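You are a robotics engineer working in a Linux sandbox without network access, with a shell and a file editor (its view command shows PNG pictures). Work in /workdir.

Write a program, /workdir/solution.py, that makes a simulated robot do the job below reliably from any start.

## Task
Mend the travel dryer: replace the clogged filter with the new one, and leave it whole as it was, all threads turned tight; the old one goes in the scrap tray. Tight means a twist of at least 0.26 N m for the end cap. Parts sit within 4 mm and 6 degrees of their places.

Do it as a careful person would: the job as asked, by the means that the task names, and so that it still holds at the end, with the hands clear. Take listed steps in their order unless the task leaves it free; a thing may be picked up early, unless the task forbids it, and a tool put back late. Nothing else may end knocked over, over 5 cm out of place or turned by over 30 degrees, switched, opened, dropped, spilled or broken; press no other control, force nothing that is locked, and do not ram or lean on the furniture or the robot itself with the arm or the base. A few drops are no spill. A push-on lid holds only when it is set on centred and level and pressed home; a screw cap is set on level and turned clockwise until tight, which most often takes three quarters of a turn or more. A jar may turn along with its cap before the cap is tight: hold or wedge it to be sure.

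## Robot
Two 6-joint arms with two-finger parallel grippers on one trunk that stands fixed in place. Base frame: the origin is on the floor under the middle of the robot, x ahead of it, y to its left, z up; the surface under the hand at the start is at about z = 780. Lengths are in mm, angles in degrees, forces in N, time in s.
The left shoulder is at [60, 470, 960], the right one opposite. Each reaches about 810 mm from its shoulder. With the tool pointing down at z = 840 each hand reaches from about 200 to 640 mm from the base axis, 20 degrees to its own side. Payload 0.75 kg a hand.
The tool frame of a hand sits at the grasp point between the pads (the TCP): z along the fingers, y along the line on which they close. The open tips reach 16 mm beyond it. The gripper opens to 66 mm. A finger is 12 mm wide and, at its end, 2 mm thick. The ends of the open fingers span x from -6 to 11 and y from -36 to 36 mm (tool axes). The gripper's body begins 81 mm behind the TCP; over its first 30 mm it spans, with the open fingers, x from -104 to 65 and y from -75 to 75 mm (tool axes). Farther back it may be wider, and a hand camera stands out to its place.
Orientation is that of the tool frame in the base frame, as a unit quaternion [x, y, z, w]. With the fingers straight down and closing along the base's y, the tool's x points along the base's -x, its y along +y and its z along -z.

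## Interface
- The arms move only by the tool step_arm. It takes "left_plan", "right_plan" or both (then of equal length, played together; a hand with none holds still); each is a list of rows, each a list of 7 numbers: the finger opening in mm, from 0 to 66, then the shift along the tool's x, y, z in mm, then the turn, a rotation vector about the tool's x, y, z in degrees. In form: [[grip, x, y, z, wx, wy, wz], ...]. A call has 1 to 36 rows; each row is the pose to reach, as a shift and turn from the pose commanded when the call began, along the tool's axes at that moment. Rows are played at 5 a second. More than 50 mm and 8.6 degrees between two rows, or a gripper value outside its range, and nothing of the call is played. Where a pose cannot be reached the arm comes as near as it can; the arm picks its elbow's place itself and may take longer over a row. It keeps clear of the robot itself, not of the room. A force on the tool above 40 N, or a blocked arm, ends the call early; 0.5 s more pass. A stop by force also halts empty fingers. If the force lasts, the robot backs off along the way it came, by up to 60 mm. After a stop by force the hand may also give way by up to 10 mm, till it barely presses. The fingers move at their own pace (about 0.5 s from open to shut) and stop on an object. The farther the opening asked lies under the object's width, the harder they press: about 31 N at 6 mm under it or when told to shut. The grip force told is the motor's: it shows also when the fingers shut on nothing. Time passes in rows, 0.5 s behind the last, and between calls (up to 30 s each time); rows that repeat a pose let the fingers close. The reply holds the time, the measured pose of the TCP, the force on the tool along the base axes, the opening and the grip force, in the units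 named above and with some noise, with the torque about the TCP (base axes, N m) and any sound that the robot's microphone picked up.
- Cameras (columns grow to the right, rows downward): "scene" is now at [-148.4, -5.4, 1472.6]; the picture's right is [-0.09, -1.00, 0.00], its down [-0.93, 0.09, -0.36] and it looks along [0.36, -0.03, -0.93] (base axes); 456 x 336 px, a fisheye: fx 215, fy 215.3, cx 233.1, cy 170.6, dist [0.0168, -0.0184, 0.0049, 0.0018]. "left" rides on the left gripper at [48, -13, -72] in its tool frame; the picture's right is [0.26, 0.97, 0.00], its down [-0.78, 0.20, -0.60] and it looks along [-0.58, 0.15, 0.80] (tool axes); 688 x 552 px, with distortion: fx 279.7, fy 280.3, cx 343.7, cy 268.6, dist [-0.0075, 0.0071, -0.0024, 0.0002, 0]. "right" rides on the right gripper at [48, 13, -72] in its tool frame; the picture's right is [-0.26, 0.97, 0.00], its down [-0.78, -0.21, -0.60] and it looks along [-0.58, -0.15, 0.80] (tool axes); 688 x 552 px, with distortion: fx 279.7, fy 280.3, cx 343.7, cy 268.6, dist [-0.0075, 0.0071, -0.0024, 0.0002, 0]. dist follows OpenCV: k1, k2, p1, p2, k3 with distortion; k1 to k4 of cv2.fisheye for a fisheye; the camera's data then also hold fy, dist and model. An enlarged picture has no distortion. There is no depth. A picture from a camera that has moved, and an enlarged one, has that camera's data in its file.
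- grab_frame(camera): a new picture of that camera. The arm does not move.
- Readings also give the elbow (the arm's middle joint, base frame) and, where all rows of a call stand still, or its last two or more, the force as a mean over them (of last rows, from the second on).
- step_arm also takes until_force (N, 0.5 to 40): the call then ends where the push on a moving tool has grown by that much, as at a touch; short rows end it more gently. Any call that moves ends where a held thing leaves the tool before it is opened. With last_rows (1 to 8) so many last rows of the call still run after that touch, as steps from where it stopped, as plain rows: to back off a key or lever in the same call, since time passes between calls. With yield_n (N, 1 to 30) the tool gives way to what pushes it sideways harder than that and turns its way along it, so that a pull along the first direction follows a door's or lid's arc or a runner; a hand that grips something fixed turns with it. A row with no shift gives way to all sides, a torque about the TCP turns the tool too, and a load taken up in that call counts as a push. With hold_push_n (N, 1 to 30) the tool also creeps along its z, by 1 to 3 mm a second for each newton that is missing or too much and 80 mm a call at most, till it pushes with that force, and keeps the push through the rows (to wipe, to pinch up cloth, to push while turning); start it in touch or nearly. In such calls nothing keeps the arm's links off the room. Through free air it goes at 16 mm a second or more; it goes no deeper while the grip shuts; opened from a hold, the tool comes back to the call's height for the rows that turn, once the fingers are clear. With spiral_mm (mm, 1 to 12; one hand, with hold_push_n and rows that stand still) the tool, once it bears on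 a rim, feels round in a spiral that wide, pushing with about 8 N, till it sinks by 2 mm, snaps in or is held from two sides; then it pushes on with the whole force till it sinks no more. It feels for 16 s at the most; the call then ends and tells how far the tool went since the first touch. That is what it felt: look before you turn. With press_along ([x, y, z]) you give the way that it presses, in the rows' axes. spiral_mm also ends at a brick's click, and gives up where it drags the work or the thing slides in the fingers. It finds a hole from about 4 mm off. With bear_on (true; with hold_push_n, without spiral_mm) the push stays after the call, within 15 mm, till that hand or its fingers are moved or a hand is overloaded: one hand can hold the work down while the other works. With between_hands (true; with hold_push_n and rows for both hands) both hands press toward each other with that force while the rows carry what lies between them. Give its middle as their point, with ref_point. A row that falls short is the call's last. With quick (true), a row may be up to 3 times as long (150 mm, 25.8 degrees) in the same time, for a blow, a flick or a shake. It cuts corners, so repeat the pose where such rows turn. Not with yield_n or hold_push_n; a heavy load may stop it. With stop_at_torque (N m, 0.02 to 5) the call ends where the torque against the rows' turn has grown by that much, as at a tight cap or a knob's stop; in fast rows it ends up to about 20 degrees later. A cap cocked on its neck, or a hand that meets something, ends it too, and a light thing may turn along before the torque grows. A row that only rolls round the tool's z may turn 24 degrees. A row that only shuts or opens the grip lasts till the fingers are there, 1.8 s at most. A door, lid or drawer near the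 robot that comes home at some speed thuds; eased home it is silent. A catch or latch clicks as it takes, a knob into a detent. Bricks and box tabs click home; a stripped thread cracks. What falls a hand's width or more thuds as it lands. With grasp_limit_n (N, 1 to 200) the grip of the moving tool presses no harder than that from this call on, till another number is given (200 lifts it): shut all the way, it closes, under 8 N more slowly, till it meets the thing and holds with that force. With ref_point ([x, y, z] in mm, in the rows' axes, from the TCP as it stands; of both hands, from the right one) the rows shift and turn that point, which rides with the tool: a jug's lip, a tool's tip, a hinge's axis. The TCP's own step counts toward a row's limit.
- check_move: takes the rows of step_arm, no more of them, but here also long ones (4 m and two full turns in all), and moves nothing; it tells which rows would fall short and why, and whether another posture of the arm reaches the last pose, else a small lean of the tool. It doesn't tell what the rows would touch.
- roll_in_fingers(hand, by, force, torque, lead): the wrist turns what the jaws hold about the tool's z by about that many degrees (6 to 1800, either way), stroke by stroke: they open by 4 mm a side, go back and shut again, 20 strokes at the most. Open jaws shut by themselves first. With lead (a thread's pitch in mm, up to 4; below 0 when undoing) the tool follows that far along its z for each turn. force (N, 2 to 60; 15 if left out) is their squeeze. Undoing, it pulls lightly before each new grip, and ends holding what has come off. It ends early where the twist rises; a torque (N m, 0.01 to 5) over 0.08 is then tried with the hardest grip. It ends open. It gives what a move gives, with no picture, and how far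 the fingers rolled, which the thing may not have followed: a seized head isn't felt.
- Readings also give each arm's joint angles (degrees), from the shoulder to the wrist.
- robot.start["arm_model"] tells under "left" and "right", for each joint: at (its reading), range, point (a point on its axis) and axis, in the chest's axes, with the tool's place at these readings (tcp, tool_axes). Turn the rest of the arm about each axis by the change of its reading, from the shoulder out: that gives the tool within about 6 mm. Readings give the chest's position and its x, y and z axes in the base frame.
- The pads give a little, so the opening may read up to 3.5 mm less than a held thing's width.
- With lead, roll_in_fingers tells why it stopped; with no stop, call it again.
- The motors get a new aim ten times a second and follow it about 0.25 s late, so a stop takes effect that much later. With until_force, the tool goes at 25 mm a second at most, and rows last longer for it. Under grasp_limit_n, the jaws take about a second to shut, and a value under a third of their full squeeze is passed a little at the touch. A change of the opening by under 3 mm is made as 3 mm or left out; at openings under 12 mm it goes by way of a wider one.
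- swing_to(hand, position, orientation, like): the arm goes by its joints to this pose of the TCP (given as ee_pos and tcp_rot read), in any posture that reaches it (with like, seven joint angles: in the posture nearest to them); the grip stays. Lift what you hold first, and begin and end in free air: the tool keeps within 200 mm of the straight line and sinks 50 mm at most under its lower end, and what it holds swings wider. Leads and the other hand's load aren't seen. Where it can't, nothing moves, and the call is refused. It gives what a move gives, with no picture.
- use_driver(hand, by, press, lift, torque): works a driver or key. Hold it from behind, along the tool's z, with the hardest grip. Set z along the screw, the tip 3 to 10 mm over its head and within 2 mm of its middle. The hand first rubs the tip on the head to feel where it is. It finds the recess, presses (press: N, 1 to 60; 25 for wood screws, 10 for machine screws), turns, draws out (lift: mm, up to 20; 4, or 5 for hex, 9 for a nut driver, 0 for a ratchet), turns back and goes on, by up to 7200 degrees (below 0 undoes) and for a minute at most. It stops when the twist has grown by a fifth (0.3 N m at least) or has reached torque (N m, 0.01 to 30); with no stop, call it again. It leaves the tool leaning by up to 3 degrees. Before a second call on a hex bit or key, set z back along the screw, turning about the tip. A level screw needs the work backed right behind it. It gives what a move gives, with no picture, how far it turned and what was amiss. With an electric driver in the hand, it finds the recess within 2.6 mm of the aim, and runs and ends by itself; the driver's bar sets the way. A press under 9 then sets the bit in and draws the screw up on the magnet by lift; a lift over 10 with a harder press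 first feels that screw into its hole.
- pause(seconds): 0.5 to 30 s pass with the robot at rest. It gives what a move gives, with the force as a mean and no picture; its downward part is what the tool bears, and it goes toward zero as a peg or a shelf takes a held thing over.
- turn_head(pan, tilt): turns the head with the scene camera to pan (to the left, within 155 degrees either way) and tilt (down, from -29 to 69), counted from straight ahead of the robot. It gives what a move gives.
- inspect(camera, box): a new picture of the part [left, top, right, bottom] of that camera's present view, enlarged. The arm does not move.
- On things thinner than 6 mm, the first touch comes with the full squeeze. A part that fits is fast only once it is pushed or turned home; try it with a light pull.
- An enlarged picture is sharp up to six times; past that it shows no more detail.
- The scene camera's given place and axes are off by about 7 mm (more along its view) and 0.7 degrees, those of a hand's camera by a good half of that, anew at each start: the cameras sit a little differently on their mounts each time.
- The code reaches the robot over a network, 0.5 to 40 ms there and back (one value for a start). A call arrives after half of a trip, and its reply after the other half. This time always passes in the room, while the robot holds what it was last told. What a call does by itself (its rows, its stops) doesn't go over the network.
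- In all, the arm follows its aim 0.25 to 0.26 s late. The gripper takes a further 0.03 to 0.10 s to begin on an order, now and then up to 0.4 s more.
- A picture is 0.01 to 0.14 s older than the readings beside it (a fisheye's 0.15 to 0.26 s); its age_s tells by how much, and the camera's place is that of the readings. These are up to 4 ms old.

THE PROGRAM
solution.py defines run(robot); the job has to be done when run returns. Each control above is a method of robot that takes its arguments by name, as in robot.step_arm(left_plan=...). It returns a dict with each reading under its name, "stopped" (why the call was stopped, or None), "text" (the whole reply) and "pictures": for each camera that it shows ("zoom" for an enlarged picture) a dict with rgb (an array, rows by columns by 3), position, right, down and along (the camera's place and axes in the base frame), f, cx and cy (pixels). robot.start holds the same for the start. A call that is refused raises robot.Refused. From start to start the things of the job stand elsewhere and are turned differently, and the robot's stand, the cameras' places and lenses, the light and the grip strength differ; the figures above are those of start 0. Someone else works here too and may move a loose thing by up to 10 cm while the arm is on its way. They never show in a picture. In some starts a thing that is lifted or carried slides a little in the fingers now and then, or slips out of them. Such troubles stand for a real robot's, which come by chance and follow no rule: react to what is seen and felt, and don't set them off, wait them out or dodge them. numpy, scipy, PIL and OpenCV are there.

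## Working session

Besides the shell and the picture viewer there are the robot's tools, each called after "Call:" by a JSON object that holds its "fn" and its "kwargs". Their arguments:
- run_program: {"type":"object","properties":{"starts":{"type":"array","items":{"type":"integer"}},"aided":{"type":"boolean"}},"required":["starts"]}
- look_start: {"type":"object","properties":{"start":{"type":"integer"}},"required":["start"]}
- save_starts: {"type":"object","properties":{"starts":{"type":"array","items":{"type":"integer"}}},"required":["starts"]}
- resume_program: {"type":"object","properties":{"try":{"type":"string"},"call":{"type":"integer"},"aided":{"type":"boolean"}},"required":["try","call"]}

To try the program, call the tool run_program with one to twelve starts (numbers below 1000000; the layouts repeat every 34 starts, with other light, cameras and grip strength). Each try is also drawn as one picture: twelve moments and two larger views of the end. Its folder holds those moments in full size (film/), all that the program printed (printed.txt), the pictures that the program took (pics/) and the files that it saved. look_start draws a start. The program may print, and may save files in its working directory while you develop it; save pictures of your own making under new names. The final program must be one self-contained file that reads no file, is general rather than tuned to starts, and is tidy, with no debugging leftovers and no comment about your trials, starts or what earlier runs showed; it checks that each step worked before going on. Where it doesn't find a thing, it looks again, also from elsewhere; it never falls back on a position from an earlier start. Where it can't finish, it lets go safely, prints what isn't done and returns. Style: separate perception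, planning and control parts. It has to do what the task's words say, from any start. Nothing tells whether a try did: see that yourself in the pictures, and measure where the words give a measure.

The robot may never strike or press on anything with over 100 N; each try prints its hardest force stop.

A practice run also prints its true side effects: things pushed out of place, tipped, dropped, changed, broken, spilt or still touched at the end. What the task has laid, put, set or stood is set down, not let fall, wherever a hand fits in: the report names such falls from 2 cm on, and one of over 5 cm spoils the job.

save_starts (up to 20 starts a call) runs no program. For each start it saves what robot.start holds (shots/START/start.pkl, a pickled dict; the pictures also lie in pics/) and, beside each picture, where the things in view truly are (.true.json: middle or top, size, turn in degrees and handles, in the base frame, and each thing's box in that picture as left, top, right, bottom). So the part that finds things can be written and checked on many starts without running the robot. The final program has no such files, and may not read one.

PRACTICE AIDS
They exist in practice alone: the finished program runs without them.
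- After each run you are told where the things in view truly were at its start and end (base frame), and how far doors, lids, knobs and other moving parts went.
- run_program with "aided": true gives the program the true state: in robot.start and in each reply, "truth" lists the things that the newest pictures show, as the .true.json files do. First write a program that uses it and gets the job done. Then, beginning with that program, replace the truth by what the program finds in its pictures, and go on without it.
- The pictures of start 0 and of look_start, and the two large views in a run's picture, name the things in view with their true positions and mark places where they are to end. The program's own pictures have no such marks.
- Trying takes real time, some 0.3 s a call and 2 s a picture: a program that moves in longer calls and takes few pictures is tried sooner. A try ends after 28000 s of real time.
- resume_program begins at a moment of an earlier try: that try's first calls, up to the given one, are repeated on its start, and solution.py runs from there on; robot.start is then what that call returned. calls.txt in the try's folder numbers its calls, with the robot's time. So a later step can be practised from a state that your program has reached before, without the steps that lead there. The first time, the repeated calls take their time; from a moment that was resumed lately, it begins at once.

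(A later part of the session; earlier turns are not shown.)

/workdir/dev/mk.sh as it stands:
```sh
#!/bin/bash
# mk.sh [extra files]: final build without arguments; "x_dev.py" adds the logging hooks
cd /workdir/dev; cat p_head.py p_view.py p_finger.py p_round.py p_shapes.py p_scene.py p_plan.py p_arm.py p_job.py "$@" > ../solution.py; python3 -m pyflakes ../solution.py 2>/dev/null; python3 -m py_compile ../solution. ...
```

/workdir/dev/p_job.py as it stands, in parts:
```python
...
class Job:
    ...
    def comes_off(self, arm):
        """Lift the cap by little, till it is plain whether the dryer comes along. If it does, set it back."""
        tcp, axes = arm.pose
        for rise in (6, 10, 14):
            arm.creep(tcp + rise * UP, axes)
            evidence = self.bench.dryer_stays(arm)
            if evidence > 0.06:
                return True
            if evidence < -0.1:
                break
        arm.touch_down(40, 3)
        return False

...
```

```bash
cd /workdir; cat dev/p_plan.py dev/p_arm.py
```

```text
# ======================================================================================================================
# Planning
# ======================================================================================================================

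SHOULDERS = {"left": np.array([60.0, 470.0, 960.0]), "right": np.array([60.0, -470.0, 960.0])}
HAND_LENGTH = 200.0                     # from the wrist to the TCP
ARM_LENGTH = 606.0                      # from the shoulder to the wrist, stretched
ARM_SPAN = (250.0, 596.0)               # usable distances from the shoulder to the wrist
LEAST_BEND = 20.0                       # of the wrist, which is singular when straight
BASE_FRONT = 255.0                      # near the table, the robot's base is in the way up to this x
PINCH = np.array([0.0, 0.0, 9.0])       # tool point that goes on a gripped part's axis
TRAVEL_HEIGHT = TABLE + 235
HAND_BOXES = np.array([[[-14, -50, -25], [15, 50, 16]], [[-24, -65, -66], [21, 65, -25]],
                       [[-25, -77, -111], [25, 77, -66]], [[-110, -30, -135], [0, 30, -65]],
                       [[25, -28, -95], [65, 28, -58]], [[-35, -35, -235], [35, 35, -111]]], float)


def bearing(side, point):
    offset = np.asarray(point)[:2] - SHOULDERS[side][:2]
    return np.degrees(np.arctan2(offset[1], offset[0]))


def nearest_first(point):
    return sorted(SHOULDERS, key=lambda side: np.linalg.norm(point - SHOULDERS[side]))


@dataclass(frozen=True)
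class Stance:
    """How a hand stands over a place: leaning outward, and swivelled from the line through its shoulder."""
    side: str
    lean: float
    swivel: float = 0.0

    @property
    def upright(self):
        """The vertical in the tool frame."""
        return turn([0, self.lean, 0]) @ -UP

    def axes(self, point):
        heading = bearing(self.side, point) + self.swivel
        return turn(UP * heading) @ turn([0, -self.lean, 0]) @ np.diag([-1.0, 1.0, -1.0])

    def pose(self, point):
        """The tool pose that pinches at this point."""
        axes = self.axes(point)
        return point - axes @ PINCH, axes

    def vantage(self, point):
        """A pose above this point, from which the camera sees it aslant; on the dryer, with the body under it."""
        tcp, axes = self.pose(point + 60 * UP)
        back = 48 if point[2] > BODY_TOP - 20 else max(30 - 1.5 * self.lean, 0)
        return tcp + back * unit(axes[:, 0] * [1, 1, 0]), axes


def lean_for(axis):
    """The lean at which an axis, given in the tool frame, stands upright."""
    return float(np.degrees(np.arctan2(-axis[0], -axis[2])))


def wrist_offset(side, tcp, axes):
    return tcp - HAND_LENGTH * axes[:, 2] - SHOULDERS[side]


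def in_reach(side, tcp, axes, spare=0.0):
    wrist = wrist_offset(side, tcp, axes)
    span = np.linalg.norm(wrist)
    if not ARM_SPAN[0] <= span <= ARM_SPAN[1] - spare:
        return False
    forearm = turn(unit(np.cross(UP, wrist)) * np.degrees(np.arccos(span / ARM_LENGTH))) @ wrist
    return angle_between(forearm, axes[:, 2]) > LEAST_BEND


def leaned_into_reach(side, tcp, axes):
    """The tool's axes, leaned outward as far as the arm needs to stretch to this point."""
    across = turn(UP * bearing(side, tcp)) @ [0, -1.0, 0]
    options = (turn(across * lean) @ axes for lean in range(0, 42, 3))
    return next((leaned for leaned in options if np.linalg.norm(wrist_offset(side, tcp, leaned)) < ARM_SPAN[1] - 6),
                axes)


def lookout(side, point):
    """A pose high over the table from which the hand's camera has this point clear of the fingers."""
    for lean in range(0, 46, 5):
        axes = Stance(side, lean).axes(point)
        sight = axes @ [-25, 0, 230]
        tcp = point + sight * (TRAVEL_HEIGHT - point[2]) / sight[2]
        if in_reach(side, tcp, axes, 6):
            break
    return tcp, axes


def dryer_obstacle(dryer, handle):
    """Balls (x, y, z, radius) that enclose the dryer and the stand's post."""
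    foot = np.append(dryer[:2], 0.0)
    return np.array([[*(foot + UP * z), 30] for z in np.arange(TABLE + 20, BODY_TOP + 20, 15)]
                    + [[*(foot + UP * HANDLE_HEIGHT + handle * out), 18] for out in range(30, 145, 10)]
                    + [[*(foot + UP * z + handle * 105), 15] for z in np.arange(TABLE + 15, HANDLE_HEIGHT, 15)])


def leaflet_obstacle(foot):
    """Balls that cover the leaflet's face, which leans back from its foot."""
    if foot is None:
        return np.zeros((0, 4))
    along = unit(foot[0] - foot[1])
    bases = np.linspace(foot[0] + 20 * along, foot[1] - 20 * along, 24)
    rises = np.linspace(0 * UP, np.cross(along, UP) * LEAFLET_DEPTH + UP * LEAFLET_HEIGHT, 16)
    return np.array([[*(base + rise), 6] for base in bases for rise in rises])


def finger_obstacle(tcp, axes):
    """Balls just outside the tips of the open fingers."""
    return np.array([[*(tcp + axes @ [0, aside, 12]), 3] for aside in (-42, 42)])


def clearance(tcp, axes, balls):
    """Least gap between the balls and the hand on its way straight down to this pose."""
    balls = balls[np.linalg.norm(balls[:, :2] - tcp[:2], axis=1) < 220]
    local = (balls[:, None, :3] - tcp - np.outer(range(0, 120, 20), UP)) @ axes
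    outside = np.maximum(HAND_BOXES[:, 0] - local[:, :, None], local[:, :, None] - HAND_BOXES[:, 1])
    return (np.linalg.norm(np.maximum(outside, 0), axis=-1).min(axis=(1, 2)) - balls[:, 3]).min(initial=100.0)


def rated_stance(side, lean, point, balls):
    """The merit of the best stance with this lean at a point on the dryer or the table, and that stance; or None."""
    if point[2] > BODY_TOP - 20:
        stance = Stance(side, lean)
        return (0.0, stance) if in_reach(side, *stance.pose(point + 40 * UP), 10) else None
    options = []
    for swivel in range(-120, 121, 15):
        stance = Stance(side, lean, swivel)
        pose = stance.pose(point)
        gap = clearance(*pose, balls) if in_reach(side, *pose, 4) else 0.0
        if gap > 12:
            cramped = max(BASE_FRONT + 15 + lean - point[0], 0) * lean / 10
            options.append((min(gap - 40, 0) - 0.1 * abs(swivel) - cramped, stance))
    return max(options, key=lambda option: option[0], default=None)


def plan_carry(source, target, balls):
    """The stance in which to take a part at one point so that it can be set upright at another, or None."""
    options = []
    for side in SHOULDERS:
        for lean in range(0, 41, 5):
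            take, put = (rated_stance(side, lean, point, balls) for point in (source, target))
            if take and put:
                options.append((take[0] + put[0] - 0.4 * abs(lean - 20), take[1]))
    return max(options, key=lambda option: option[0], default=(0, None))[1]


def plan_take_off(point, axis):
    """Stances that take a part off the dryer, best first, each with the lean that then has the part upright.

    A part that hangs askew is gripped across its slant.
    """
    options = []
    for side, lean, swivel in product(SHOULDERS, range(0, 41, 10), range(-120, 121, 10)):
        stance = Stance(side, lean, swivel)
        held = axis @ stance.axes(point)
        if abs(held[1]) < 0.15 and -5 < lean_for(held) < 45 and in_reach(side, *stance.pose(point + 40 * UP), 10):
            cost = abs(lean - 21) + 0.3 * abs(swivel) + 100 * abs(held[1]) + nearest_first(point).index(side)
            options.append((cost, stance, lean_for(held)))
    return [option[1:] for option in sorted(options, key=lambda option: option[0])]


def plan_strokes(point, tilts):
    """Stances for turning the cap at this point, best first, with how far the hand can swivel to either side."""
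    for lean, sweep in ((0, 155), (12, 60), (16, 60), (20, 55), (25, 50), (30, 45), (35, 40), (40, 30)):
        for side in nearest_first(point):
            poses = [Stance(side, lean, swivel).pose(point + 8 * UP) for swivel in (-sweep, sweep)]
            if all(in_reach(side, tcp, tilts[side].T @ axes, 10) for tcp, axes in poses):
                yield Stance(side, lean), sweep


def plan_parking(side, lean, part, spots, balls):
    """The best of these spots (merit, place) for this hand to stand the part on, or None."""
    best = (-np.inf, None)
    for merit, spot in sorted(spots, key=lambda item: -item[0]):
        if merit <= best[0]:
            break
        rating = spot[0] > BASE_FRONT + 25 and rated_stance(side, lean, spot + part.pinch * UP, balls)
        if rating and merit + 2 * rating[0] > best[0]:
            best = merit + 2 * rating[0], spot
    return best[1]


def parking_spots(top, dryer, taken):
    """Bare places on the table, with their merit: best are roomy ones near the dryer and near the robot."""
    room, xy = free_room(top)[::8, ::8].ravel(), top.xy[::8, ::8].reshape(-1, 2)
    for place in taken:
        room = np.minimum(room, np.linalg.norm(xy - place[:2], axis=1) - 45)
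    merit = np.minimum(room, 70) - 0.1 * np.abs(np.linalg.norm(xy - dryer[:2], axis=1) - 220) - 0.15 * xy[:, 0]
    return [(merit[i], np.append(xy[i], TABLE)) for i in np.flatnonzero(room > 42)]


# ======================================================================================================================
# Control
# ======================================================================================================================

OPEN = 66.0
STILL = np.zeros(3), np.zeros(3)


class Trouble(Exception):
    """A step didn't work."""


class Rig:
    """The robot and its latest readings."""

    def __init__(self, robot):
        self.robot, self.readings = robot, robot.start

    def call(self, name, **arguments):
        try:
            reply = getattr(self.robot, name)(**arguments)
        except self.robot.Refused as refusal:
            raise Trouble(f"{name} was refused: {refusal}") from refusal
        if "left_ee_pos" in reply:
            self.readings = reply
        return reply

    def picture(self, camera, middle=None, size=None, frame=None):
        """A new picture; with middle and size (pixels), that part of the frame enlarged."""
        if middle is None:
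            return self.call("grab_frame", camera=camera)["pictures"][camera]
        corner = np.clip(middle - size / 2, 0, frame - size)
        box = [int(v) for v in (*corner, *(corner + size))]
        return self.call("inspect", camera=camera, box=box)["pictures"]["zoom"]


class Arm:
    """One arm with its gripper and camera. Its poses are corrected for the tilt that the readings miss."""

    def __init__(self, rig, side):
        self.rig, self.side = rig, side
        self.opening = OPEN
        self.tilt = np.zeros(3)         # rotation vector, in axes that turn with the arm about its shoulder
        self.camera = None              # the wide view in the tool frame
        self.camera_turn = np.eye(3)
        self.part = self.held = None    # what it holds, and its placed shape in the tool frame

    def reading(self, name):
        return np.array(self.rig.readings[f"{self.side}_{name}"], float)

    def correction(self, tcp):
        return turn(turn(UP * bearing(self.side, tcp)) @ self.tilt)

    @property
    def read_pose(self):
        return self.reading("ee_pos"), Rotation.from_quat(self.reading("tcp_rot")).as_matrix()

    @property
    def pose(self):
        tcp, axes = self.read_pose
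        return tcp, self.correction(tcp) @ axes

    @property
    def width(self):
        return float(self.reading("grip_width"))

    @property
    def swivel(self):
        tcp, axes = self.pose
        return (np.degrees(np.arctan2(-axes[0, 1], axes[1, 1])) - bearing(self.side, tcp) + 180) % 360 - 180

    @property
    def twist(self):
        """The torque against a clockwise turn about the vertical, from the joint that rolls the hand."""
        along = -self.pose[1][:, 2]
        return float(self.reading("moment") @ along / along[2])

    @property
    def carried(self):
        """What it holds, in the base frame."""
        return self.held.moved(*self.pose)

    @property
    def holds(self):
        return abs(self.width - self.part.width) < 4

    @property
    def lean(self):
        """How far the tool leans when the held part is upright."""
        return lean_for(self.held.axis)

    def holding_pose(self, stance, origin):
        """The tool pose, near the stance's, that has the held part upright with its underside here."""
        axes = stance.axes(origin)
        axes = turn(swing(axes @ self.held.axis, UP)) @ axes
        return origin - axes @ self.held.origin, axes

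    # Moves

    def play(self, steps, **options):
        """Play steps (shift, rotation vector; along the tool's axes). Returns why they were stopped, or None."""
        rows = [[float(v) for v in (self.opening, *shift, *rotation)] for shift, rotation in steps]
        return self.rig.call("step_arm", **{f"{self.side}_plan": rows}, **options)["stopped"]

    def move(self, tcp, axes, stride=30.0, **options):
        """Go straight to a pose. Each call also takes up what the soft joints have left of the last one."""
        while True:
            start, start_axes = self.read_pose
            shift = start_axes.T @ (tcp - start)
            rotation = turn_vector(start_axes.T @ self.correction(tcp).T @ axes)
            count = int(max(np.linalg.norm(shift) / stride, np.linalg.norm(rotation) / 7.5)) + 1
            shares = np.minimum(np.arange(1, min(count + 1, 36) + 1) / count, 1)
            stopped = self.play([(shift * share, rotation * share) for share in shares], **options)
            if stopped or count <= 36:
                return stopped

    def go(self, tcp, axes, stride=30.0):
        """Move through free air, leaning the tool where the pose is out of reach."""
        correction = self.correction(tcp)
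        stopped = self.move(tcp, correction @ leaned_into_reach(self.side, tcp, correction.T @ axes), stride)
        if stopped:
            raise Trouble(f"the {self.side} arm was stopped: {stopped}")

    def rise(self, height):
        tcp, axes = self.pose
        for _ in range(2):
            if self.pose[0][2] < height - 12:
                self.go(np.append(tcp[:2], height), axes)

    def travel(self, tcp, axes):
        """Go up, across and down, so as to arrive from above."""
        start = self.pose[0]
        far = np.linalg.norm((tcp - start)[:2]) > 45
        height = max(tcp[2] + 15, TRAVEL_HEIGHT if far else 0)
        if far:
            self.rise(height)
        if abs(self.swivel) > 55:
            self.spin(-self.swivel)
        self.go(np.append(tcp[:2], height), axes)
        self.go(tcp, axes)

    def withdraw(self):
        """Go aside, out of the other arm's way and out of the head's sight of the table."""
        rest = SHOULDERS[self.side] * [0, 0.85, 0] + [290, 0, TABLE + 280]
        if np.linalg.norm(self.pose[0] - rest) > 30:
            self.travel(rest, Stance(self.side, self.lean if self.part else -10).axes(rest))

    def creep(self, tcp, axes):
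        """Go up or down in short steps, steering sideways: the joints' friction then acts steadily.

        Returns whether it got there.
        """
        way = np.sign(tcp[2] - self.pose[0][2])
        unanswered = 0.0
        while unanswered < (25 if way < 0 else 40):
            here, here_axes = self.pose
            left = way * (tcp[2] - here[2])
            if left < 0.8:
                return True
            step = min(left + 0.5, 3.0 if left < 12 else 6.0)
            if self.move(here + np.append(0.6 * (tcp - here)[:2], way * step),
                         turn(0.3 * turn_vector(axes @ here_axes.T)) @ here_axes):
                break
            unanswered += step - way * (self.pose[0][2] - here[2])
        return False

    def lower(self, tcp, axes, tolerance):
        """Creep down to a pose; again, from higher up, where that ends too far aside. Returns whether it got down."""
        for again in range(4):
            if again:
                self.go(tcp + 35 * UP, axes)
            if not self.creep(tcp, axes):
                return False
            if level_distance(self.pose[0], tcp) < tolerance + 0.3 * again:
                break
        return True

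    def touch_down(self, way, force):
        """Go straight down, by this way at most, till something bears this force. Returns whether something does."""
        tcp, axes = self.pose
        for _ in range(4):
            before = self.pose[0][2]
            if not self.move(tcp - way * UP, axes, 3.0, until_force=force):
                return False
            # The joints' friction can stop the move as well, so it counts only once the hand gets no further.
            if before - self.pose[0][2] < 2.5 or not self.holds:
                break
        return True

    def spin(self, angle, axis=-UP, shift=np.zeros(3), trim=np.zeros(3), pace=20.0, **options):
        """Turn about an axis (tool frame) through the middle of the held part, or else the pinch point.

        The shift and the trim, a small rotation vector, are in the base frame and are spread over the turn.
        """
        shift, trim = self.pose[1].T @ shift, self.pose[1].T @ trim
        pivot = self.held.at(self.part.pinch) if self.part else PINCH
        if axis[0] or trim.any():
            pace = min(pace, 7.5)
        count = min(int((abs(angle) + np.linalg.norm(trim)) / pace) + 1, 35)
        steps = []
        for share in np.minimum(np.arange(1, count + 2) / count, 1):
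            rotation = axis * angle * share
            if trim.any():
                rotation = turn_vector(turn(trim * share) @ turn(rotation))
            steps.append((pivot - turn(rotation) @ pivot + shift * share, rotation))
        return self.play(steps, **options)

    def grip(self, part, seen, squeeze):
        self.opening = 0.0
        self.play([STILL] * 3, grasp_limit_n=squeeze)
        if abs(self.width - part.width) > 4:
            raise Trouble(f"the fingers missed the {part.name}")
        self.part, self.held = part, seen.relative_to(*self.pose)
        self.held.origin[1] = 0.0

    def open(self, opening=OPEN):
        self.opening, self.part, self.held = opening, None, None
        self.play([STILL] * 2)

    # Sight

    def calibrate(self):
        """Find the camera's true place on the hand from the open fingers. Returns how well they fitted."""
        picture = self.rig.picture(self.side)
        tcp, axes = self.read_pose
        given = picture_axes(picture) @ axes
        self.camera = View(picture, axes.T @ (picture["position"] - tcp), given)
        quality = calibrate_mount(self.camera, self.width)
        self.camera_turn = given.T @ self.camera.axes
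        return quality

    def look(self, point, zoom=2.0):
        """A view from the hand, enlarged about a point."""
        tcp, axes = self.pose
        size = self.camera.size
        picture = (self.rig.picture(self.side) if zoom == 1 else
                   self.rig.picture(self.side, self.camera.project(axes.T @ (point - tcp)), size / zoom, size))
        view = View(picture, tcp + axes @ self.camera.position,
                    picture_axes(picture) @ self.read_pose[1] @ self.camera_turn @ axes.T)
        view.blockers = [Fingers(tcp, axes, self.width)]
        return view

    def learn_tilt(self, upright):
        """Correct the poses by a thing that is known to stand upright. Returns that thing, corrected too."""
        tcp = self.pose[0]
        change = swing(upright.axis, UP)
        self.tilt += turn(UP * -bearing(self.side, tcp)) @ change
        return upright.moved(tcp - turn(change) @ tcp, turn(change))
```

```bash
cd /workdir; grep -E "stays|screwed" runs/040_start146/dev.txt | tail -12; cat dev/x_dev.py; cat dev/sum.py; cat dev/t24.py | head -60
```

```text
111   #24 dryer_stays q0.25 [408.8  24.3 921.5] d [0.7 0.8 0.1] tilt [-0.1 -0.8] tool [15.3  2.5 63.3] [ 0.  14.9]
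111   #24 dryer_stays q0.42 [408.   22.3 938.8] d [ 0.  -0.1 -1.1] tilt [0.4 1.1] tool [11.8  0.6 46.4] [-0.7 16.8]
111  stays -0.18 cap[412,27,974]/56/1 cov[411,25,949]/-74/1 new[407,188,799]/-125/0 dry[428,-31,889]/-74/1
115   #25 dryer_stays q0.39 [408.5  22.1 921.5] d [ 0.4 -1.5  0.1] tilt [-0.2  1. ] tool [12.2  0.9 46.3] [-0.8 17.2]
115   #25 dryer_stays q0.43 [408.4  22.1 921.7] d [-0.  -0.1 -1.1] tilt [0.1 1.5] tool [12.3  0.8 46.1] [-1.1 17.6]
115  stays -0.04 cap[413,27,957]/56/1 cov[412,25,932]/-73/1 new[407,188,799]/-125/0 dry[428,-32,872]/-73/1
122  screwed 115 slant 0.4
127  screwed 30 slant 0.6
132  screwed -91 slant 0.5
135    #29 dryer_stays q0.41 [406.9  21.4 921.3] d [-1.2 -2.2 -0.2] tilt [0.3 0.6] tool [13.2  0.6 53. ] [-0.6 16.1]
135    #29 dryer_stays q0.23 [408.   21.5 929.2] d [-0.3 -0.  -1.2] tilt [-0.2  1. ] tool [10.   0.6 45.7] [-0.1 16.6]
135   stays 0.18 cap[412,26,965]/24/0 cov[411,24,932]/-73/0 new[407,188,799]/-125/0 dry[428,-32,872]/-73/0


# ---- dev hooks
import pickle, functools, os, traceback, inspect as _inspect
np.set_printoptions(precision=1, suppress=True, linewidth=220)
_LOG = []; _T = {}; _N = [0]; _OUT = open('dev.txt', 'w'); _DEPTH = [0]; _JOB = [None]
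def _p(*a): print('%3d' % _N[0] + ' ' * _DEPTH[0], *a, file=_OUT, flush=True)
_call = Rig.call
def _c(self, name, **kw):
    r = _call(self, name, **kw); _N[0] += 1
    for t in r.get('truth', []) or []:
        if 'centre' in t: _T[t['name']] = t
    extra = [l for l in r.get('text', '').split('\n') if l.strip() and not l.startswith(('left_', 'right_', 'chest', 'head', 'time_s', 'left joints', 'right joints'))] if name == 'step_arm' else []
    if extra: _p('!', *extra)
    if name in ('inspect', 'grab_frame'):
        for pic in r['pictures'].values(): _LOG.append(dict(n=_N[0], cam=kw['camera'], pic=pic, read={k: v for k, v in self.readings.items() if k not in ('pictures', 'text', 'truth')}, truth=dict(_T), fits=[]))
    return r
Rig.call = _c
def _dump(f): return dict(rims=f.shape.rims, walls=f.shape.walls, solids=f.shape.solids, origin=f.origin.copy(), axis=f.axis.copy(), q=f.quality)
def _logged(fn):
    def w(view, guess, *a, **k):
        _IN[0] += 1
        try: f = fn(view, guess, *a, **k)
        finally: _IN[0] -= 1
        who = _inspect.stack()[1].function
        if view.blockers and who != 'onto_level' and not _IN[0]:
            who = {'locate_dryer': 'see_dryer', 'locate_on_dryer': 'see_on', 'locate_whole_dryer': 'sizeup_dryer'}.get(fn.__name__, who); g = f
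            _LOG[-1]['view'] = (view.position, view.axes)
            _LOG[-1]['fits'].append(dict(who=who, guess=_dump(guess), fit=_dump(g), args=[[p.name for p in x] if isinstance(x, list) else getattr(x, 'name', x) for x in a], blockers=[_dump(b) if isinstance(b, Placed) else (b.tcp, b.axes, b.opening) for b in view.blockers]))
            arm = _JOB[0].arms[_LOG[-1]['cam']]; t = g.relative_to(*arm.pose)
            _p('#%d' % (len(_LOG) - 1), who, 'q%.2f' % g.quality, g.origin, 'd', g.origin - guess.origin, 'tilt', swing(UP, g.axis)[:2], 'tool', t.origin, swing(-UP, t.axis)[:2])
        return f
    return w
_IN = [0]; _BEST = []
locate, locate_dryer, locate_on_dryer, identify, locate_askew, locate_whole_dryer = map(_logged, (locate, locate_dryer, locate_on_dryer, identify, locate_askew, locate_whole_dryer))
def _state(arm):
    r = arm.rig.readings; s = arm.side
    return '%s t%.0f' % (s[0], r['time_s']), arm.pose[0], 'F', r[s + '_wrist_force'], 'M', r[s + '_moment'], 'w', r[s + '_grip_width'], r[s + '_grip_force'], 'sw%.0f' % arm.swivel
def _wrap(cls, name, before=None, after=None):
    fn = getattr(cls, name, None)
    if fn is None: return
    @functools.wraps(fn)
    def w(self, *a, **k):
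        if before: before(self, name, a)
        _DEPTH[0] += 1
        try: r = fn(self, *a, **k)
        except Trouble as e:
            if not hasattr(e, 'shown'): e.shown = 1; _p('RAISED', name, repr(e), _truth())
            raise
        finally: _DEPTH[0] -= 1
        if after: after(self, name, a, r)
        return r
    setattr(cls, name, w)
def _short(x): return x.name if isinstance(x, Part) else x.side if isinstance(x, Arm) else x.origin if isinstance(x, Placed) else x
def _truth():
    return ' '.join('%s%s/%s/%s' % (k, [int(v) for v in _T[n]['centre']], int(_T[n]['yaw']), _T[n].get('tilt')) for k, n in (('cap', 'end cap'), ('cov', 'mesh cover'), ('old', 'clogged filter'), ('new', 'new filter'), ('dry', 'cordless travel dryer')) if n in _T).replace(', ', ',')
for _n in [n for n, f in vars(Job).items() if callable(f) and not n.startswith(('_', 'place_of', 'use', 'overviews', 'look_for', 'draw_off', 'next_step', 'grip_anew', 'reach_round', 'take_', 'carry_stance', 'size_up', 'get_clear', 'do', 'work', 'undone', 'put_down', 'turn_cap', 'top_from'))]:
    _wrap(Job, _n, lambda s, n, a: _p('>', n, *[_short(x) for x in a if not callable(x)]), lambda s, n, a, r: _p('<', n, _short(r) if r is not None else '', _truth() if n in ('lift', 'set_down', 'bring', 'fit', 'screw_on', 'survey', 'search') else '') if r is not None or n in ('lift', 'set_down', 'fit', 'screw_on', 'survey', 'search') else None)
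_wrap(Arm, 'creep', None, lambda s, n, a, r: _p('creep', r, 'err', s.pose[0] - a[0], '%.1f' % np.linalg.norm(turn_vector(a[1] @ s.pose[1].T)), *_state(s)))
for _n in ('spin', 'touch_down', 'grip'): _wrap(Arm, _n, None, lambda s, n, a, r: _p(n, *[round(float(x), 1) for x in a if np.isscalar(x)], *_state(s), _truth()[:28] if n == 'grip' else ''))
_wrap(Job, 'turn_cap', None, lambda s, n, a, r: _p('screwed %.0f' % s.screwed, 'slant %.1f' % angle_between(a[0].pose[1] @ a[2], UP)))
_wrap(Bench, 'held_over_dryer', None, lambda s, n, a, r: _p('over', np.array(r), _truth()[:28]))
_wrap(Bench, 'dryer_stays', None, lambda s, n, a, r: _p('stays %.2f' % r, _truth()))
_ft = follow_tray
def follow_tray(view, guess):
    r = _ft(view, guess); _LOG[-1]['tray'] = (view.position, view.axes, guess, [_dump(b) if isinstance(b, Placed) else (b.tcp, b.axes, b.opening) for b in view.blockers], r); _p('#%d' % (len(_LOG) - 1), 'follow_tray', guess, r); return r
_wrap(Arm, 'calibrate', None, lambda s, n, a, r: _p('calib %.2f' % r, s.camera.position))
_wrap(Arm, 'learn_tilt', None, lambda s, n, a, r: _p('tilt', s.tilt))
_init = Job.__init__
def _i(self, robot): _JOB[0] = self; _init(self, robot)
Job.__init__ = _i
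_run = run
def run(robot):
    try: _run(robot)
    except Exception: _p(traceback.format_exc()); print(traceback.format_exc()[-300:])
    finally: pickle.dump(_LOG, open('log.pkl', 'wb'))
"""sum.py RUNGLOB: one summary per run"""
import sys,glob,re
for d in sorted(sum((glob.glob(f'/workdir/runs/{a}') for a in sys.argv[1:]),[]),key=lambda d:(d.split('_start')[0],int(d.split('_start')[1].split('_')[0]))):
    L=open(d+'/dev.txt').read().split('\n');qs={}
    for l in L:
        m=re.search(r'#\d+ (\w+) q([\d.]+)',l)
        if m: qs.setdefault(m[1].replace('see_','').replace('_dryer',''),[]).append(float(m[2]))
    st=[re.sub(r".*side='(.).*lean=(\d+).*\), (\d+).*",r'\1\2/\3',l) for l in L if '< strokes' in l]
    over=[re.search(r'over \[(.*?)\]',L[i-1]+L[i-2])  for i,l in enumerate(L) if '< bring' in l]
    tw=[re.search(r"M \[(.*?)\]",L[i-2])[1].split(',')[2].strip() for i,l in enumerate(L) if "< tighten True" in l]
    F=max((sum(float(x)**2 for x in m[1].split(','))**.5,l[:3]) for l in L for m in [re.search(r'F \[(.*?)\]',l)] if m)
    print(d.split('/')[-1],' '.join(st),'on:',*['('+','.join(o[1].split())+')' for o in over if o],'Mz',*tw,'F%.0f@%s'%F,'q:',' '.join('%s%.2f'%(k[:4],min(v)) for k,v in qs.items()),'off?',''.join(l.split()[-1][0] for l in L if '< comes_off' in l),'tt',sum('> tighten' in l for l in L))
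    for l in L:
        if 'RAISED' in l or 'Traceback' in l or ('!' in l[:12] and not re.search('as much as was asked|torque',l)): print('     ',re.sub(r'\s+',' ',l).replace('; the commanded pose is now the measured one','')[:int(230 if 'RAISED' in l else 130)])
exec(open('/workdir/dev/ov.py').read().split("if __name__")[0])
import re,os
if not os.path.exists('/tmp/lifts.pkl') or len(sys.argv)>1:
    C=[]
    for d in sorted(sum((glob.glob(f'/workdir/runs/{a}') for a in sys.argv[1:]),[])):
        T=open(d+'/dev.txt').read().split('\n');L=None
        for k,l in enumerate(T):
            if '> comes_off' in l:
                m=next(re.search(r'#(\d+) see_held',x) for x in T[k:] if 'see_held' in x);L=L or pickle.load(open(d+'/log.pkl','rb'))
                C.append((d.split('/')[-1],int(m[1]),L[int(m[1])],[x for x in T[:k] if 'screwed' in x][-1].split()[2]))
    pickle.dump(C,open('/tmp/lifts.pkl','wb'))
C=pickle.load(open('/tmp/lifts.pkl','rb'));S=dryer_shape([OLD_FILTER,COVER])
for n,i,e,scr in C:
    v=logview(e);f=e['fits'][-1];v.blockers=blockers(f);cap=undump(e['fits'][0]['fit']);g=undump(f['guess']);T=e['truth']
    stay=locate(v,Placed(S,g.origin-5*UP,UP),(6,2,2));along=locate(v,Placed(S,cap.at(-27),cap.axis),(1,3.5,2))
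    h=T['end cap']['centre'][2]-T['mesh cover']['centre'][2]+4
    print('%s%.2f'%('F' if h>32 else 'E',stay.quality-along.quality),end=' ' if '142' not in n else '* ')
```

```bash
cd /workdir; sed -i 's/if evidence > 0.06:/if evidence > 0.08:/' dev/p_job.py; dev/mk.sh x_dev.py; tail -5 solution.py
```

```text
_run = run
def run(robot):
    try: _run(robot)
    except Exception: _p(traceback.format_exc()); print(traceback.format_exc()[-300:])
    finally: pickle.dump(_LOG, open('log.pkl', 'wb'))
```

Call:
{"fn": "run_program", "kwargs": {"starts": [171,173,174,180,189,194,201,176,177,185,186,187], "aided": true}}

```text
start 171: the program ran to its end; ended at 603 s after 407 calls; force stops 0; side effects: none; picture: runs/041_start171/film.png
truly, at the start (base frame, mm): dryer stand middle [402.0, -8.0, 838.0], turned -52.0 degrees; cordless travel dryer middle [414.0, -24.0, 872.0], turned -52.0 degrees; new filter middle [357.0, 182.0, 799.0], turned -52.0 degrees; mesh cover middle [377.0, 23.0, 932.0], turned -52.0 degrees; end cap middle [377.0, 23.0, 952.0], turned -52.0 degrees; scrap tray top [365.0, -202.0, 784.0], turned -79.0 degrees; filter board middle [357.0, 182.0, 784.0], turned -52.0 degrees; scrap tray middle [365.0, -202.0, 793.0], turned -79.0 degrees
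truly, at the end (base frame, mm): dryer stand middle [402.0, -9.0, 838.0], turned -52.0 degrees; cordless travel dryer middle [415.0, -26.0, 872.0], turned -52.0 degrees; mesh cover middle [378.0, 22.0, 932.0], turned -52.0 degrees; end cap middle [378.0, 22.0, 952.0], turned -56.0 degrees; clogged filter middle [368.0, -202.0, 795.0], turned -83.0 degrees; scrap tray top [365.0, -202.0, 784.0], turned -79.0 degrees; scrap tray middle [365.0, -202.0, 793.0], turned -79.0 degrees; filter board middle [357.0, 182.0, 784.0], turned -52.0 degrees; tail comb middle [295.0, -620.0, 759.0], turned -82.0 degrees; hairbrush middle [613.0, 436.0, 796.0], turned 9.0 degrees; sideboard top drawer middle [442.0, 402.0, 640.0], slid to 0.0 (shut 0.0, open 400.0)
truly, parts that move: sideboard top drawer slides from 0 (shut) to 400 (open) mm: 0 at the start, 0 to 0 on the way, 0 at the end; sideboard right door turns from 0 (shut) to 88 (open) degrees: 0 at the start, 0 to 0 on the way, 0 at the end
The dryer is mended.

start 173: the program ran to its end; ended at 617 s after 417 calls; force stops 0; side effects: none; picture: runs/041_start173/film.png
truly, at the start (base frame, mm): dryer stand middle [455.0, -83.0, 838.0], turned -77.0 degrees; cordless travel dryer middle [459.0, -103.0, 872.0], turned -77.0 degrees; new filter middle [397.0, 121.0, 799.0], turned -114.0 degrees; mesh cover middle [446.0, -44.0, 932.0], turned -77.0 degrees; end cap middle [446.0, -44.0, 952.0], turned -77.0 degrees; scrap tray top [351.0, -303.0, 784.0], turned -89.0 degrees; filter board middle [397.0, 121.0, 784.0], turned -114.0 degrees; scrap tray middle [351.0, -303.0, 793.0], turned -89.0 degrees
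truly, at the end (base frame, mm): dryer stand middle [455.0, -83.0, 838.0], turned -77.0 degrees; cordless travel dryer middle [460.0, -103.0, 872.0], turned -77.0 degrees; new filter middle [447.0, -44.0, 931.0], turned -127.0 degrees; mesh cover middle [447.0, -46.0, 932.0], turned -63.0 degrees; end cap middle [446.0, -45.0, 952.0], turned -72.0 degrees; clogged filter middle [351.0, -305.0, 795.0], turned -98.0 degrees; scrap tray top [351.0, -303.0, 784.0], turned -89.0 degrees; scrap tray middle [351.0, -303.0, 793.0], turned -89.0 degrees; filter board middle [397.0, 121.0, 784.0], turned -114.0 degrees; tail comb middle [295.0, -670.0, 759.0], turned -82.0 degrees; hairbrush middle [613.0, 386.0, 796.0], turned 9.0 degrees; sideboard top drawer middle [442.0, 353.0, 640.0], slid to 0.0 (shut 0.0, open 400.0)
truly, parts that move: sideboard top drawer slides from 0 (shut) to 400 (open) mm: 0 at the start, 0 to 0 on the way, 0 at the end; sideboard right door turns from 0 (shut) to 88 (open) degrees: 0 at the start, 0 to 0 on the way, 0 at the end
The dryer is mended.

start 174: the program ran to its end; ended at 605 s after 393 calls; force stops 0; side effects: none; picture: runs/041_start174/film.png
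truly, at the start (base frame, mm): dryer stand middle [379.0, -30.0, 838.0], turned -82.0 degrees; cordless travel dryer middle [382.0, -50.0, 872.0], turned -82.0 degrees; new filter middle [369.0, 134.0, 799.0], turned -86.0 degrees; mesh cover middle [374.0, 10.0, 932.0], turned -82.0 degrees; end cap middle [374.0, 10.0, 952.0], turned -82.0 degrees; scrap tray top [387.0, -311.0, 784.0], turned -93.0 degrees; filter board middle [369.0, 134.0, 784.0], turned -86.0 degrees; scrap tray middle [387.0, -311.0, 793.0], turned -93.0 degrees; dryer leaflet middle [674.0, -112.0, 913.0], turned -93.0 degrees
truly, at the end (base frame, mm): dryer stand middle [379.0, -30.0, 838.0], turned -82.0 degrees; cordless travel dryer middle [382.0, -51.0, 872.0], turned -82.0 degrees; mesh cover middle [372.0, 9.0, 932.0], turned -81.0 degrees; end cap middle [374.0, 9.0, 952.0], turned -57.0 degrees; clogged filter middle [391.0, -312.0, 795.0], turned -111.0 degrees; scrap tray top [387.0, -311.0, 784.0], turned -93.0 degrees; scrap tray middle [387.0, -311.0, 793.0], turned -93.0 degrees; filter board middle [369.0, 134.0, 784.0], turned -86.0 degrees; tail comb middle [295.0, -670.0, 759.0], turned -82.0 degrees; hairbrush middle [613.0, 386.0, 796.0], turned 9.0 degrees
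truly, parts that move: sideboard top drawer slides from 0 (shut) to 400 (open) mm: 0 at the start, 0 to 0 on the way, 0 at the end; sideboard right door turns from 0 (shut) to 88 (open) degrees: 0 at the start, 0 to 0 on the way, 0 at the end
The dryer is mended.

start 180: the program ran to its end; ended at 600 s after 402 calls; force stops 0; side effects: none; picture: runs/041_start180/film.png
truly, at the start (base frame, mm): dryer stand middle [422.0, -11.0, 838.0], turned -73.0 degrees; cordless travel dryer middle [428.0, -31.0, 872.0], turned -73.0 degrees; new filter middle [407.0, 188.0, 799.0], turned -125.0 degrees; mesh cover middle [410.0, 27.0, 932.0], turned -73.0 degrees; end cap middle [410.0, 27.0, 952.0], turned -73.0 degrees; scrap tray top [394.0, -233.0, 784.0], turned -109.0 degrees; filter board middle [407.0, 188.0, 784.0], turned -125.0 degrees; scrap tray middle [394.0, -233.0, 793.0], turned -109.0 degrees
truly, at the end (base frame, mm): dryer stand middle [422.0, -12.0, 838.0], turned -73.0 degrees; cordless travel dryer middle [428.0, -31.0, 872.0], turned -73.0 degrees; mesh cover middle [409.0, 26.0, 932.0], turned -72.0 degrees; end cap middle [411.0, 27.0, 952.0], turned -45.0 degrees; clogged filter middle [394.0, -232.0, 795.0], turned -109.0 degrees; scrap tray top [394.0, -233.0, 784.0], turned -109.0 degrees; scrap tray middle [394.0, -233.0, 793.0], turned -109.0 degrees; filter board middle [407.0, 188.0, 784.0], turned -125.0 degrees; tail comb middle [345.0, -620.0, 759.0], turned -82.0 degrees
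truly, parts that move: sideboard top drawer slides from 0 (shut) to 400 (open) mm: 0 at the start, 0 to 0 on the way, 0 at the end; sideboard middle drawer slides from 0 (shut) to 400 (open) mm: 0 at the start, 0 to 0 on the way, 0 at the end; sideboard right door turns from 0 (shut) to 88 (open) degrees: 0 at the start, 0 to 0 on the way, 0 at the end
The dryer is mended.

start 189: the program ran to its end; ended at 600 s after 405 calls; force stops 0; side effects: none; picture: runs/041_start189/film.png
truly, at the start (base frame, mm): dryer stand middle [407.0, 12.0, 838.0], turned -114.0 degrees; cordless travel dryer middle [398.0, -6.0, 872.0], turned -114.0 degrees; new filter middle [379.0, 206.0, 799.0], turned -83.0 degrees; mesh cover middle [423.0, 49.0, 932.0], turned -114.0 degrees; end cap middle [423.0, 49.0, 952.0], turned -114.0 degrees; scrap tray top [380.0, -192.0, 784.0], turned -101.0 degrees; filter board middle [379.0, 206.0, 784.0], turned -83.0 degrees; scrap tray middle [380.0, -192.0, 793.0], turned -101.0 degrees
truly, at the end (base frame, mm): dryer stand middle [407.0, 12.0, 838.0], turned -115.0 degrees; cordless travel dryer middle [398.0, -7.0, 872.0], turned -115.0 degrees; mesh cover middle [424.0, 47.0, 932.0], turned -116.0 degrees; end cap middle [423.0, 48.0, 952.0], turned -92.0 degrees; clogged filter middle [383.0, -188.0, 795.0], turned -82.0 degrees; scrap tray top [380.0, -192.0, 784.0], turned -101.0 degrees; filter board middle [379.0, 206.0, 784.0], turned -83.0 degrees; scrap tray middle [380.0, -192.0, 793.0], turned -101.0 degrees; tail comb middle [295.0, -570.0, 759.0], turned -82.0 degrees
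truly, parts that move: sideboard top drawer slides from 0 (shut) to 400 (open) mm: 0 at the start, 0 to 0 on the way, 0 at the end; sideboard right door turns from 0 (shut) to 88 (open) degrees: 0 at the start, 0 to 0 on the way, 0 at the end
The dryer is mended.

start 194: the program ran to its end; ended at 666 s after 450 calls; force stops 0; side effects: none; picture: runs/041_start194/film.png
truly, at the start (base frame, mm): dryer stand middle [424.0, 57.0, 838.0], turned -147.0 degrees; cordless travel dryer middle [406.0, 46.0, 872.0], turned -147.0 degrees; new filter middle [422.0, 268.0, 799.0], turned -86.0 degrees; mesh cover middle [457.0, 79.0, 932.0], turned -147.0 degrees; end cap middle [457.0, 79.0, 952.0], turned -147.0 degrees; scrap tray top [410.0, -131.0, 784.0], turned -102.0 degrees; scrap tray middle [410.0, -131.0, 793.0], turned -102.0 degrees; filter board middle [422.0, 268.0, 784.0], turned -86.0 degrees
truly, at the end (base frame, mm): dryer stand middle [424.0, 57.0, 838.0], turned -147.0 degrees; cordless travel dryer middle [406.0, 46.0, 872.0], turned -148.0 degrees; new filter middle [456.0, 79.0, 931.0], turned -100.0 degrees; mesh cover middle [455.0, 79.0, 932.0], turned -139.0 degrees; end cap middle [457.0, 78.0, 952.0], turned -126.0 degrees; clogged filter middle [411.0, -131.0, 795.0], turned 169.0 degrees; scrap tray top [408.0, -130.0, 784.0], turned -102.0 degrees; filter board middle [422.0, 268.0, 784.0], turned -86.0 degrees; tail comb middle [345.0, -520.0, 759.0], turned -82.0 degrees; scrap tray middle [408.0, -130.0, 793.0], turned -102.0 degrees
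truly, parts that move: sideboard top drawer slides from 0 (shut) to 400 (open) mm: 0 at the start, 0 to 0 on the way, 0 at the end; sideboard middle drawer slides from 0 (shut) to 400 (open) mm: 0 at the start, 0 to 0 on the way, 0 at the end; sideboard right door turns from 0 (shut) to 88 (open) degrees: 0 at the start, 0 to 0 on the way, 0 at the end
Trouble: the mesh cover isn't where it was.
The dryer is mended.

start 201: the program ran to its end; ended at 602 s after 406 calls; force stops 0; side effects: none; picture: runs/041_start201/film.png
truly, at the start (base frame, mm): dryer stand middle [439.0, 54.0, 838.0], turned -117.0 degrees; cordless travel dryer middle [430.0, 36.0, 872.0], turned -117.0 degrees; new filter middle [340.0, 222.0, 799.0], turned -89.0 degrees; mesh cover middle [457.0, 90.0, 932.0], turned -117.0 degrees; end cap middle [457.0, 90.0, 952.0], turned -117.0 degrees; scrap tray top [351.0, -179.0, 784.0], turned -126.0 degrees; filter board middle [340.0, 222.0, 784.0], turned -89.0 degrees; scrap tray middle [351.0, -179.0, 793.0], turned -126.0 degrees
truly, at the end (base frame, mm): dryer stand middle [440.0, 54.0, 838.0], turned -117.0 degrees; cordless travel dryer middle [430.0, 35.0, 872.0], turned -117.0 degrees; mesh cover middle [458.0, 87.0, 932.0], turned -121.0 degrees; end cap middle [458.0, 88.0, 952.0], turned -98.0 degrees; clogged filter middle [343.0, -175.0, 795.0], turned -155.0 degrees; scrap tray top [350.0, -174.0, 784.0], turned -127.0 degrees; filter board middle [340.0, 222.0, 784.0], turned -89.0 degrees; scrap tray middle [350.0, -174.0, 793.0], turned -127.0 degrees; tail comb middle [295.0, -570.0, 759.0], turned -82.0 degrees
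truly, parts that move: sideboard top drawer slides from 0 (shut) to 400 (open) mm: 0 at the start, 0 to 0 on the way, 0 at the end; sideboard right door turns from 0 (shut) to 88 (open) degrees: 0 at the start, 0 to 0 on the way, 0 at the end
The dryer is mended.

start 176: the program ran to its end; ended at 504 s after 374 calls; force stops 0; side effects: none; picture: runs/041_start176/film.png
truly, at the start (base frame, mm): dryer stand middle [426.0, 126.0, 838.0], turned -107.0 degrees; cordless travel dryer middle [420.0, 106.0, 872.0], turned -107.0 degrees; new filter middle [450.0, 342.0, 799.0], turned -74.0 degrees; mesh cover middle [438.0, 164.0, 932.0], turned -107.0 degrees; end cap middle [438.0, 164.0, 952.0], turned -107.0 degrees; scrap tray top [398.0, -93.0, 784.0], turned -77.0 degrees; scrap tray middle [398.0, -93.0, 793.0], turned -77.0 degrees; filter board middle [450.0, 342.0, 784.0], turned -74.0 degrees
truly, at the end (base frame, mm): dryer stand middle [426.0, 126.0, 838.0], turned -107.0 degrees; cordless travel dryer middle [420.0, 106.0, 872.0], turned -108.0 degrees; mesh cover middle [437.0, 163.0, 932.0], turned -137.0 degrees; end cap middle [438.0, 164.0, 952.0], turned -111.0 degrees; clogged filter middle [398.0, -95.0, 795.0], turned -131.0 degrees; scrap tray top [398.0, -93.0, 784.0], turned -77.0 degrees; filter board middle [450.0, 342.0, 784.0], turned -74.0 degrees; tail comb middle [345.0, -470.0, 759.0], turned -82.0 degrees; scrap tray middle [398.0, -93.0, 793.0], turned -77.0 degrees
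truly, parts that move: sideboard top drawer slides from 0 (shut) to 400 (open) mm: 0 at the start, 0 to 0 on the way, 0 at the end; sideboard middle drawer slides from 0 (shut) to 400 (open) mm: 0 at the start, 0 to 0 on the way, 0 at the end; sideboard right door turns from 0 (shut) to 88 (open) degrees: 0 at the start, 0 to 0 on the way, 0 at the end
The dryer is mended.

start 177: the program ran to its end; ended at 513 s after 357 calls; force stops 0; side effects: none; picture: runs/041_start177/film.png
truly, at the start (base frame, mm): dryer stand middle [408.0, 71.0, 838.0], turned -73.0 degrees; cordless travel dryer middle [414.0, 51.0, 872.0], turned -73.0 degrees; new filter middle [353.0, 279.0, 799.0], turned -103.0 degrees; mesh cover middle [396.0, 109.0, 932.0], turned -73.0 degrees; end cap middle [396.0, 109.0, 952.0], turned -73.0 degrees; scrap tray top [344.0, -144.0, 784.0], turned -79.0 degrees; filter board middle [353.0, 279.0, 784.0], turned -103.0 degrees; scrap tray middle [344.0, -144.0, 793.0], turned -79.0 degrees
truly, at the end (base frame, mm): dryer stand middle [409.0, 71.0, 838.0], turned -73.0 degrees; cordless travel dryer middle [415.0, 51.0, 872.0], turned -73.0 degrees; mesh cover middle [398.0, 108.0, 932.0], turned -71.0 degrees; end cap middle [397.0, 109.0, 952.0], turned -74.0 degrees; clogged filter middle [347.0, -140.0, 795.0], turned -90.0 degrees; scrap tray top [344.0, -144.0, 784.0], turned -79.0 degrees; filter board middle [353.0, 279.0, 784.0], turned -103.0 degrees; tail comb middle [295.0, -520.0, 759.0], turned -82.0 degrees; scrap tray middle [344.0, -144.0, 793.0], turned -79.0 degrees
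truly, parts that move: sideboard top drawer slides from 0 (shut) to 400 (open) mm: 0 at the start, 0 to 0 on the way, 0 at the end; sideboard right door turns from 0 (shut) to 88 (open) degrees: 0 at the start, 0 to 0 on the way, 0 at the end
The dryer is mended.

start 185: the program ran to its end; ended at 484 s after 347 calls; force stops 0; side effects: none; picture: runs/041_start185/film.png
truly, at the start (base frame, mm): dryer stand middle [368.0, 101.0, 838.0], turned -78.0 degrees; cordless travel dryer middle [373.0, 81.0, 872.0], turned -78.0 degrees; new filter middle [313.0, 276.0, 799.0], turned -75.0 degrees; mesh cover middle [360.0, 140.0, 932.0], turned -78.0 degrees; end cap middle [360.0, 140.0, 952.0], turned -78.0 degrees; scrap tray top [317.0, -114.0, 784.0], turned -79.0 degrees; filter board middle [313.0, 276.0, 784.0], turned -75.0 degrees; hairbrush middle [574.0, 390.0, 796.0], turned 1.0 degrees; hair clump middle [646.0, 392.0, 814.0]; tail comb middle [245.0, -520.0, 759.0], turned -82.0 degrees; hairbrush middle [563.0, 536.0, 796.0], turned 9.0 degrees; hair clump middle [635.0, 548.0, 816.0]; dryer leaflet middle [671.0, 76.0, 913.0], turned -102.0 degrees
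truly, at the end (base frame, mm): dryer stand middle [368.0, 101.0, 838.0], turned -78.0 degrees; cordless travel dryer middle [373.0, 81.0, 872.0], turned -79.0 degrees; mesh cover middle [360.0, 139.0, 932.0], turned -79.0 degrees; end cap middle [361.0, 140.0, 952.0], turned -80.0 degrees; clogged filter middle [319.0, -114.0, 795.0], turned -81.0 degrees; scrap tray top [317.0, -114.0, 784.0], turned -79.0 degrees; filter board middle [313.0, 276.0, 784.0], turned -75.0 degrees; tail comb middle [245.0, -520.0, 759.0], turned -82.0 degrees; scrap tray middle [317.0, -114.0, 793.0], turned -79.0 degrees; hairbrush middle [574.0, 390.0, 796.0], turned 1.0 degrees; hairbrush middle [563.0, 536.0, 796.0], turned 9.0 degrees; hair clump middle [646.0, 392.0, 814.0]; sideboard top drawer middle [392.0, 502.0, 640.0], slid to 0.0 (shut 0.0, open 400.0); hair clump middle [635.0, 548.0, 816.0]
truly, parts that move: sideboard top drawer slides from 0 (shut) to 400 (open) mm: 0 at the start, 0 to 0 on the way, 0 at the end
The dryer is mended.

start 186: the program ran to its end; ended at 533 s after 373 calls; force stops 0; side effects: none; picture: runs/041_start186/film.png
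truly, at the start (base frame, mm): dryer stand middle [416.0, 32.0, 838.0], turned -80.0 degrees; cordless travel dryer middle [420.0, 12.0, 872.0], turned -80.0 degrees; new filter middle [373.0, 201.0, 799.0], turned -95.0 degrees; mesh cover middle [409.0, 71.0, 932.0], turned -80.0 degrees; end cap middle [409.0, 71.0, 952.0], turned -80.0 degrees; scrap tray top [344.0, -196.0, 784.0], turned -111.0 degrees; scrap tray middle [344.0, -196.0, 793.0], turned -111.0 degrees; filter board middle [373.0, 201.0, 784.0], turned -95.0 degrees
truly, at the end (base frame, mm): dryer stand middle [416.0, 32.0, 838.0], turned -80.0 degrees; cordless travel dryer middle [420.0, 12.0, 872.0], turned -80.0 degrees; mesh cover middle [410.0, 70.0, 932.0], turned -81.0 degrees; end cap middle [410.0, 72.0, 952.0], turned -79.0 degrees; clogged filter middle [337.0, -198.0, 795.0], turned -125.0 degrees; scrap tray top [344.0, -196.0, 784.0], turned -111.0 degrees; scrap tray middle [344.0, -196.0, 793.0], turned -111.0 degrees; filter board middle [373.0, 201.0, 784.0], turned -95.0 degrees; tail comb middle [295.0, -570.0, 759.0], turned -82.0 degrees
truly, parts that move: sideboard top drawer slides from 0 (shut) to 400 (open) mm: 0 at the start, 0 to 0 on the way, 0 at the end; sideboard right door turns from 0 (shut) to 88 (open) degrees: 0 at the start, 0 to 0 on the way, 0 at the end
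The dryer is mended.

start 187: the program ran to its end; ended at 546 s after 375 calls; force stops 0; side effects: none; picture: runs/041_start187/film.png
truly, at the start (base frame, mm): dryer stand middle [315.0, 21.0, 838.0], turned -96.0 degrees; cordless travel dryer middle [313.0, 1.0, 872.0], turned -96.0 degrees; new filter middle [337.0, 229.0, 799.0], turned -62.0 degrees; mesh cover middle [319.0, 61.0, 932.0], turned -96.0 degrees; end cap middle [319.0, 61.0, 952.0], turned -96.0 degrees; scrap tray top [311.0, -206.0, 784.0], turned -82.0 degrees; filter board middle [337.0, 229.0, 784.0], turned -62.0 degrees; scrap tray middle [311.0, -206.0, 793.0], turned -82.0 degrees; hairbrush middle [574.0, 340.0, 796.0], turned 1.0 degrees; dryer leaflet middle [640.0, 12.0, 913.0], turned -85.0 degrees; hair clump middle [646.0, 342.0, 814.0]
truly, at the end (base frame, mm): dryer stand middle [314.0, 21.0, 838.0], turned -96.0 degrees; cordless travel dryer middle [312.0, 0.0, 872.0], turned -96.0 degrees; new filter middle [319.0, 60.0, 931.0], turned -78.0 degrees; mesh cover middle [320.0, 59.0, 932.0], turned -105.0 degrees; end cap middle [319.0, 60.0, 952.0], turned -111.0 degrees; clogged filter middle [314.0, -207.0, 795.0], turned -128.0 degrees; scrap tray top [312.0, -206.0, 784.0], turned -82.0 degrees; filter board middle [337.0, 229.0, 784.0], turned -62.0 degrees; scrap tray middle [312.0, -206.0, 793.0], turned -82.0 degrees; tail comb middle [245.0, -570.0, 759.0], turned -82.0 degrees; hairbrush middle [563.0, 486.0, 796.0], turned 9.0 degrees; hairbrush middle [574.0, 340.0, 796.0], turned 1.0 degrees; hair clump middle [635.0, 498.0, 816.0]; hair clump middle [646.0, 342.0, 814.0]
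Trouble: the mesh cover isn't where it was.
The dryer is mended.
```

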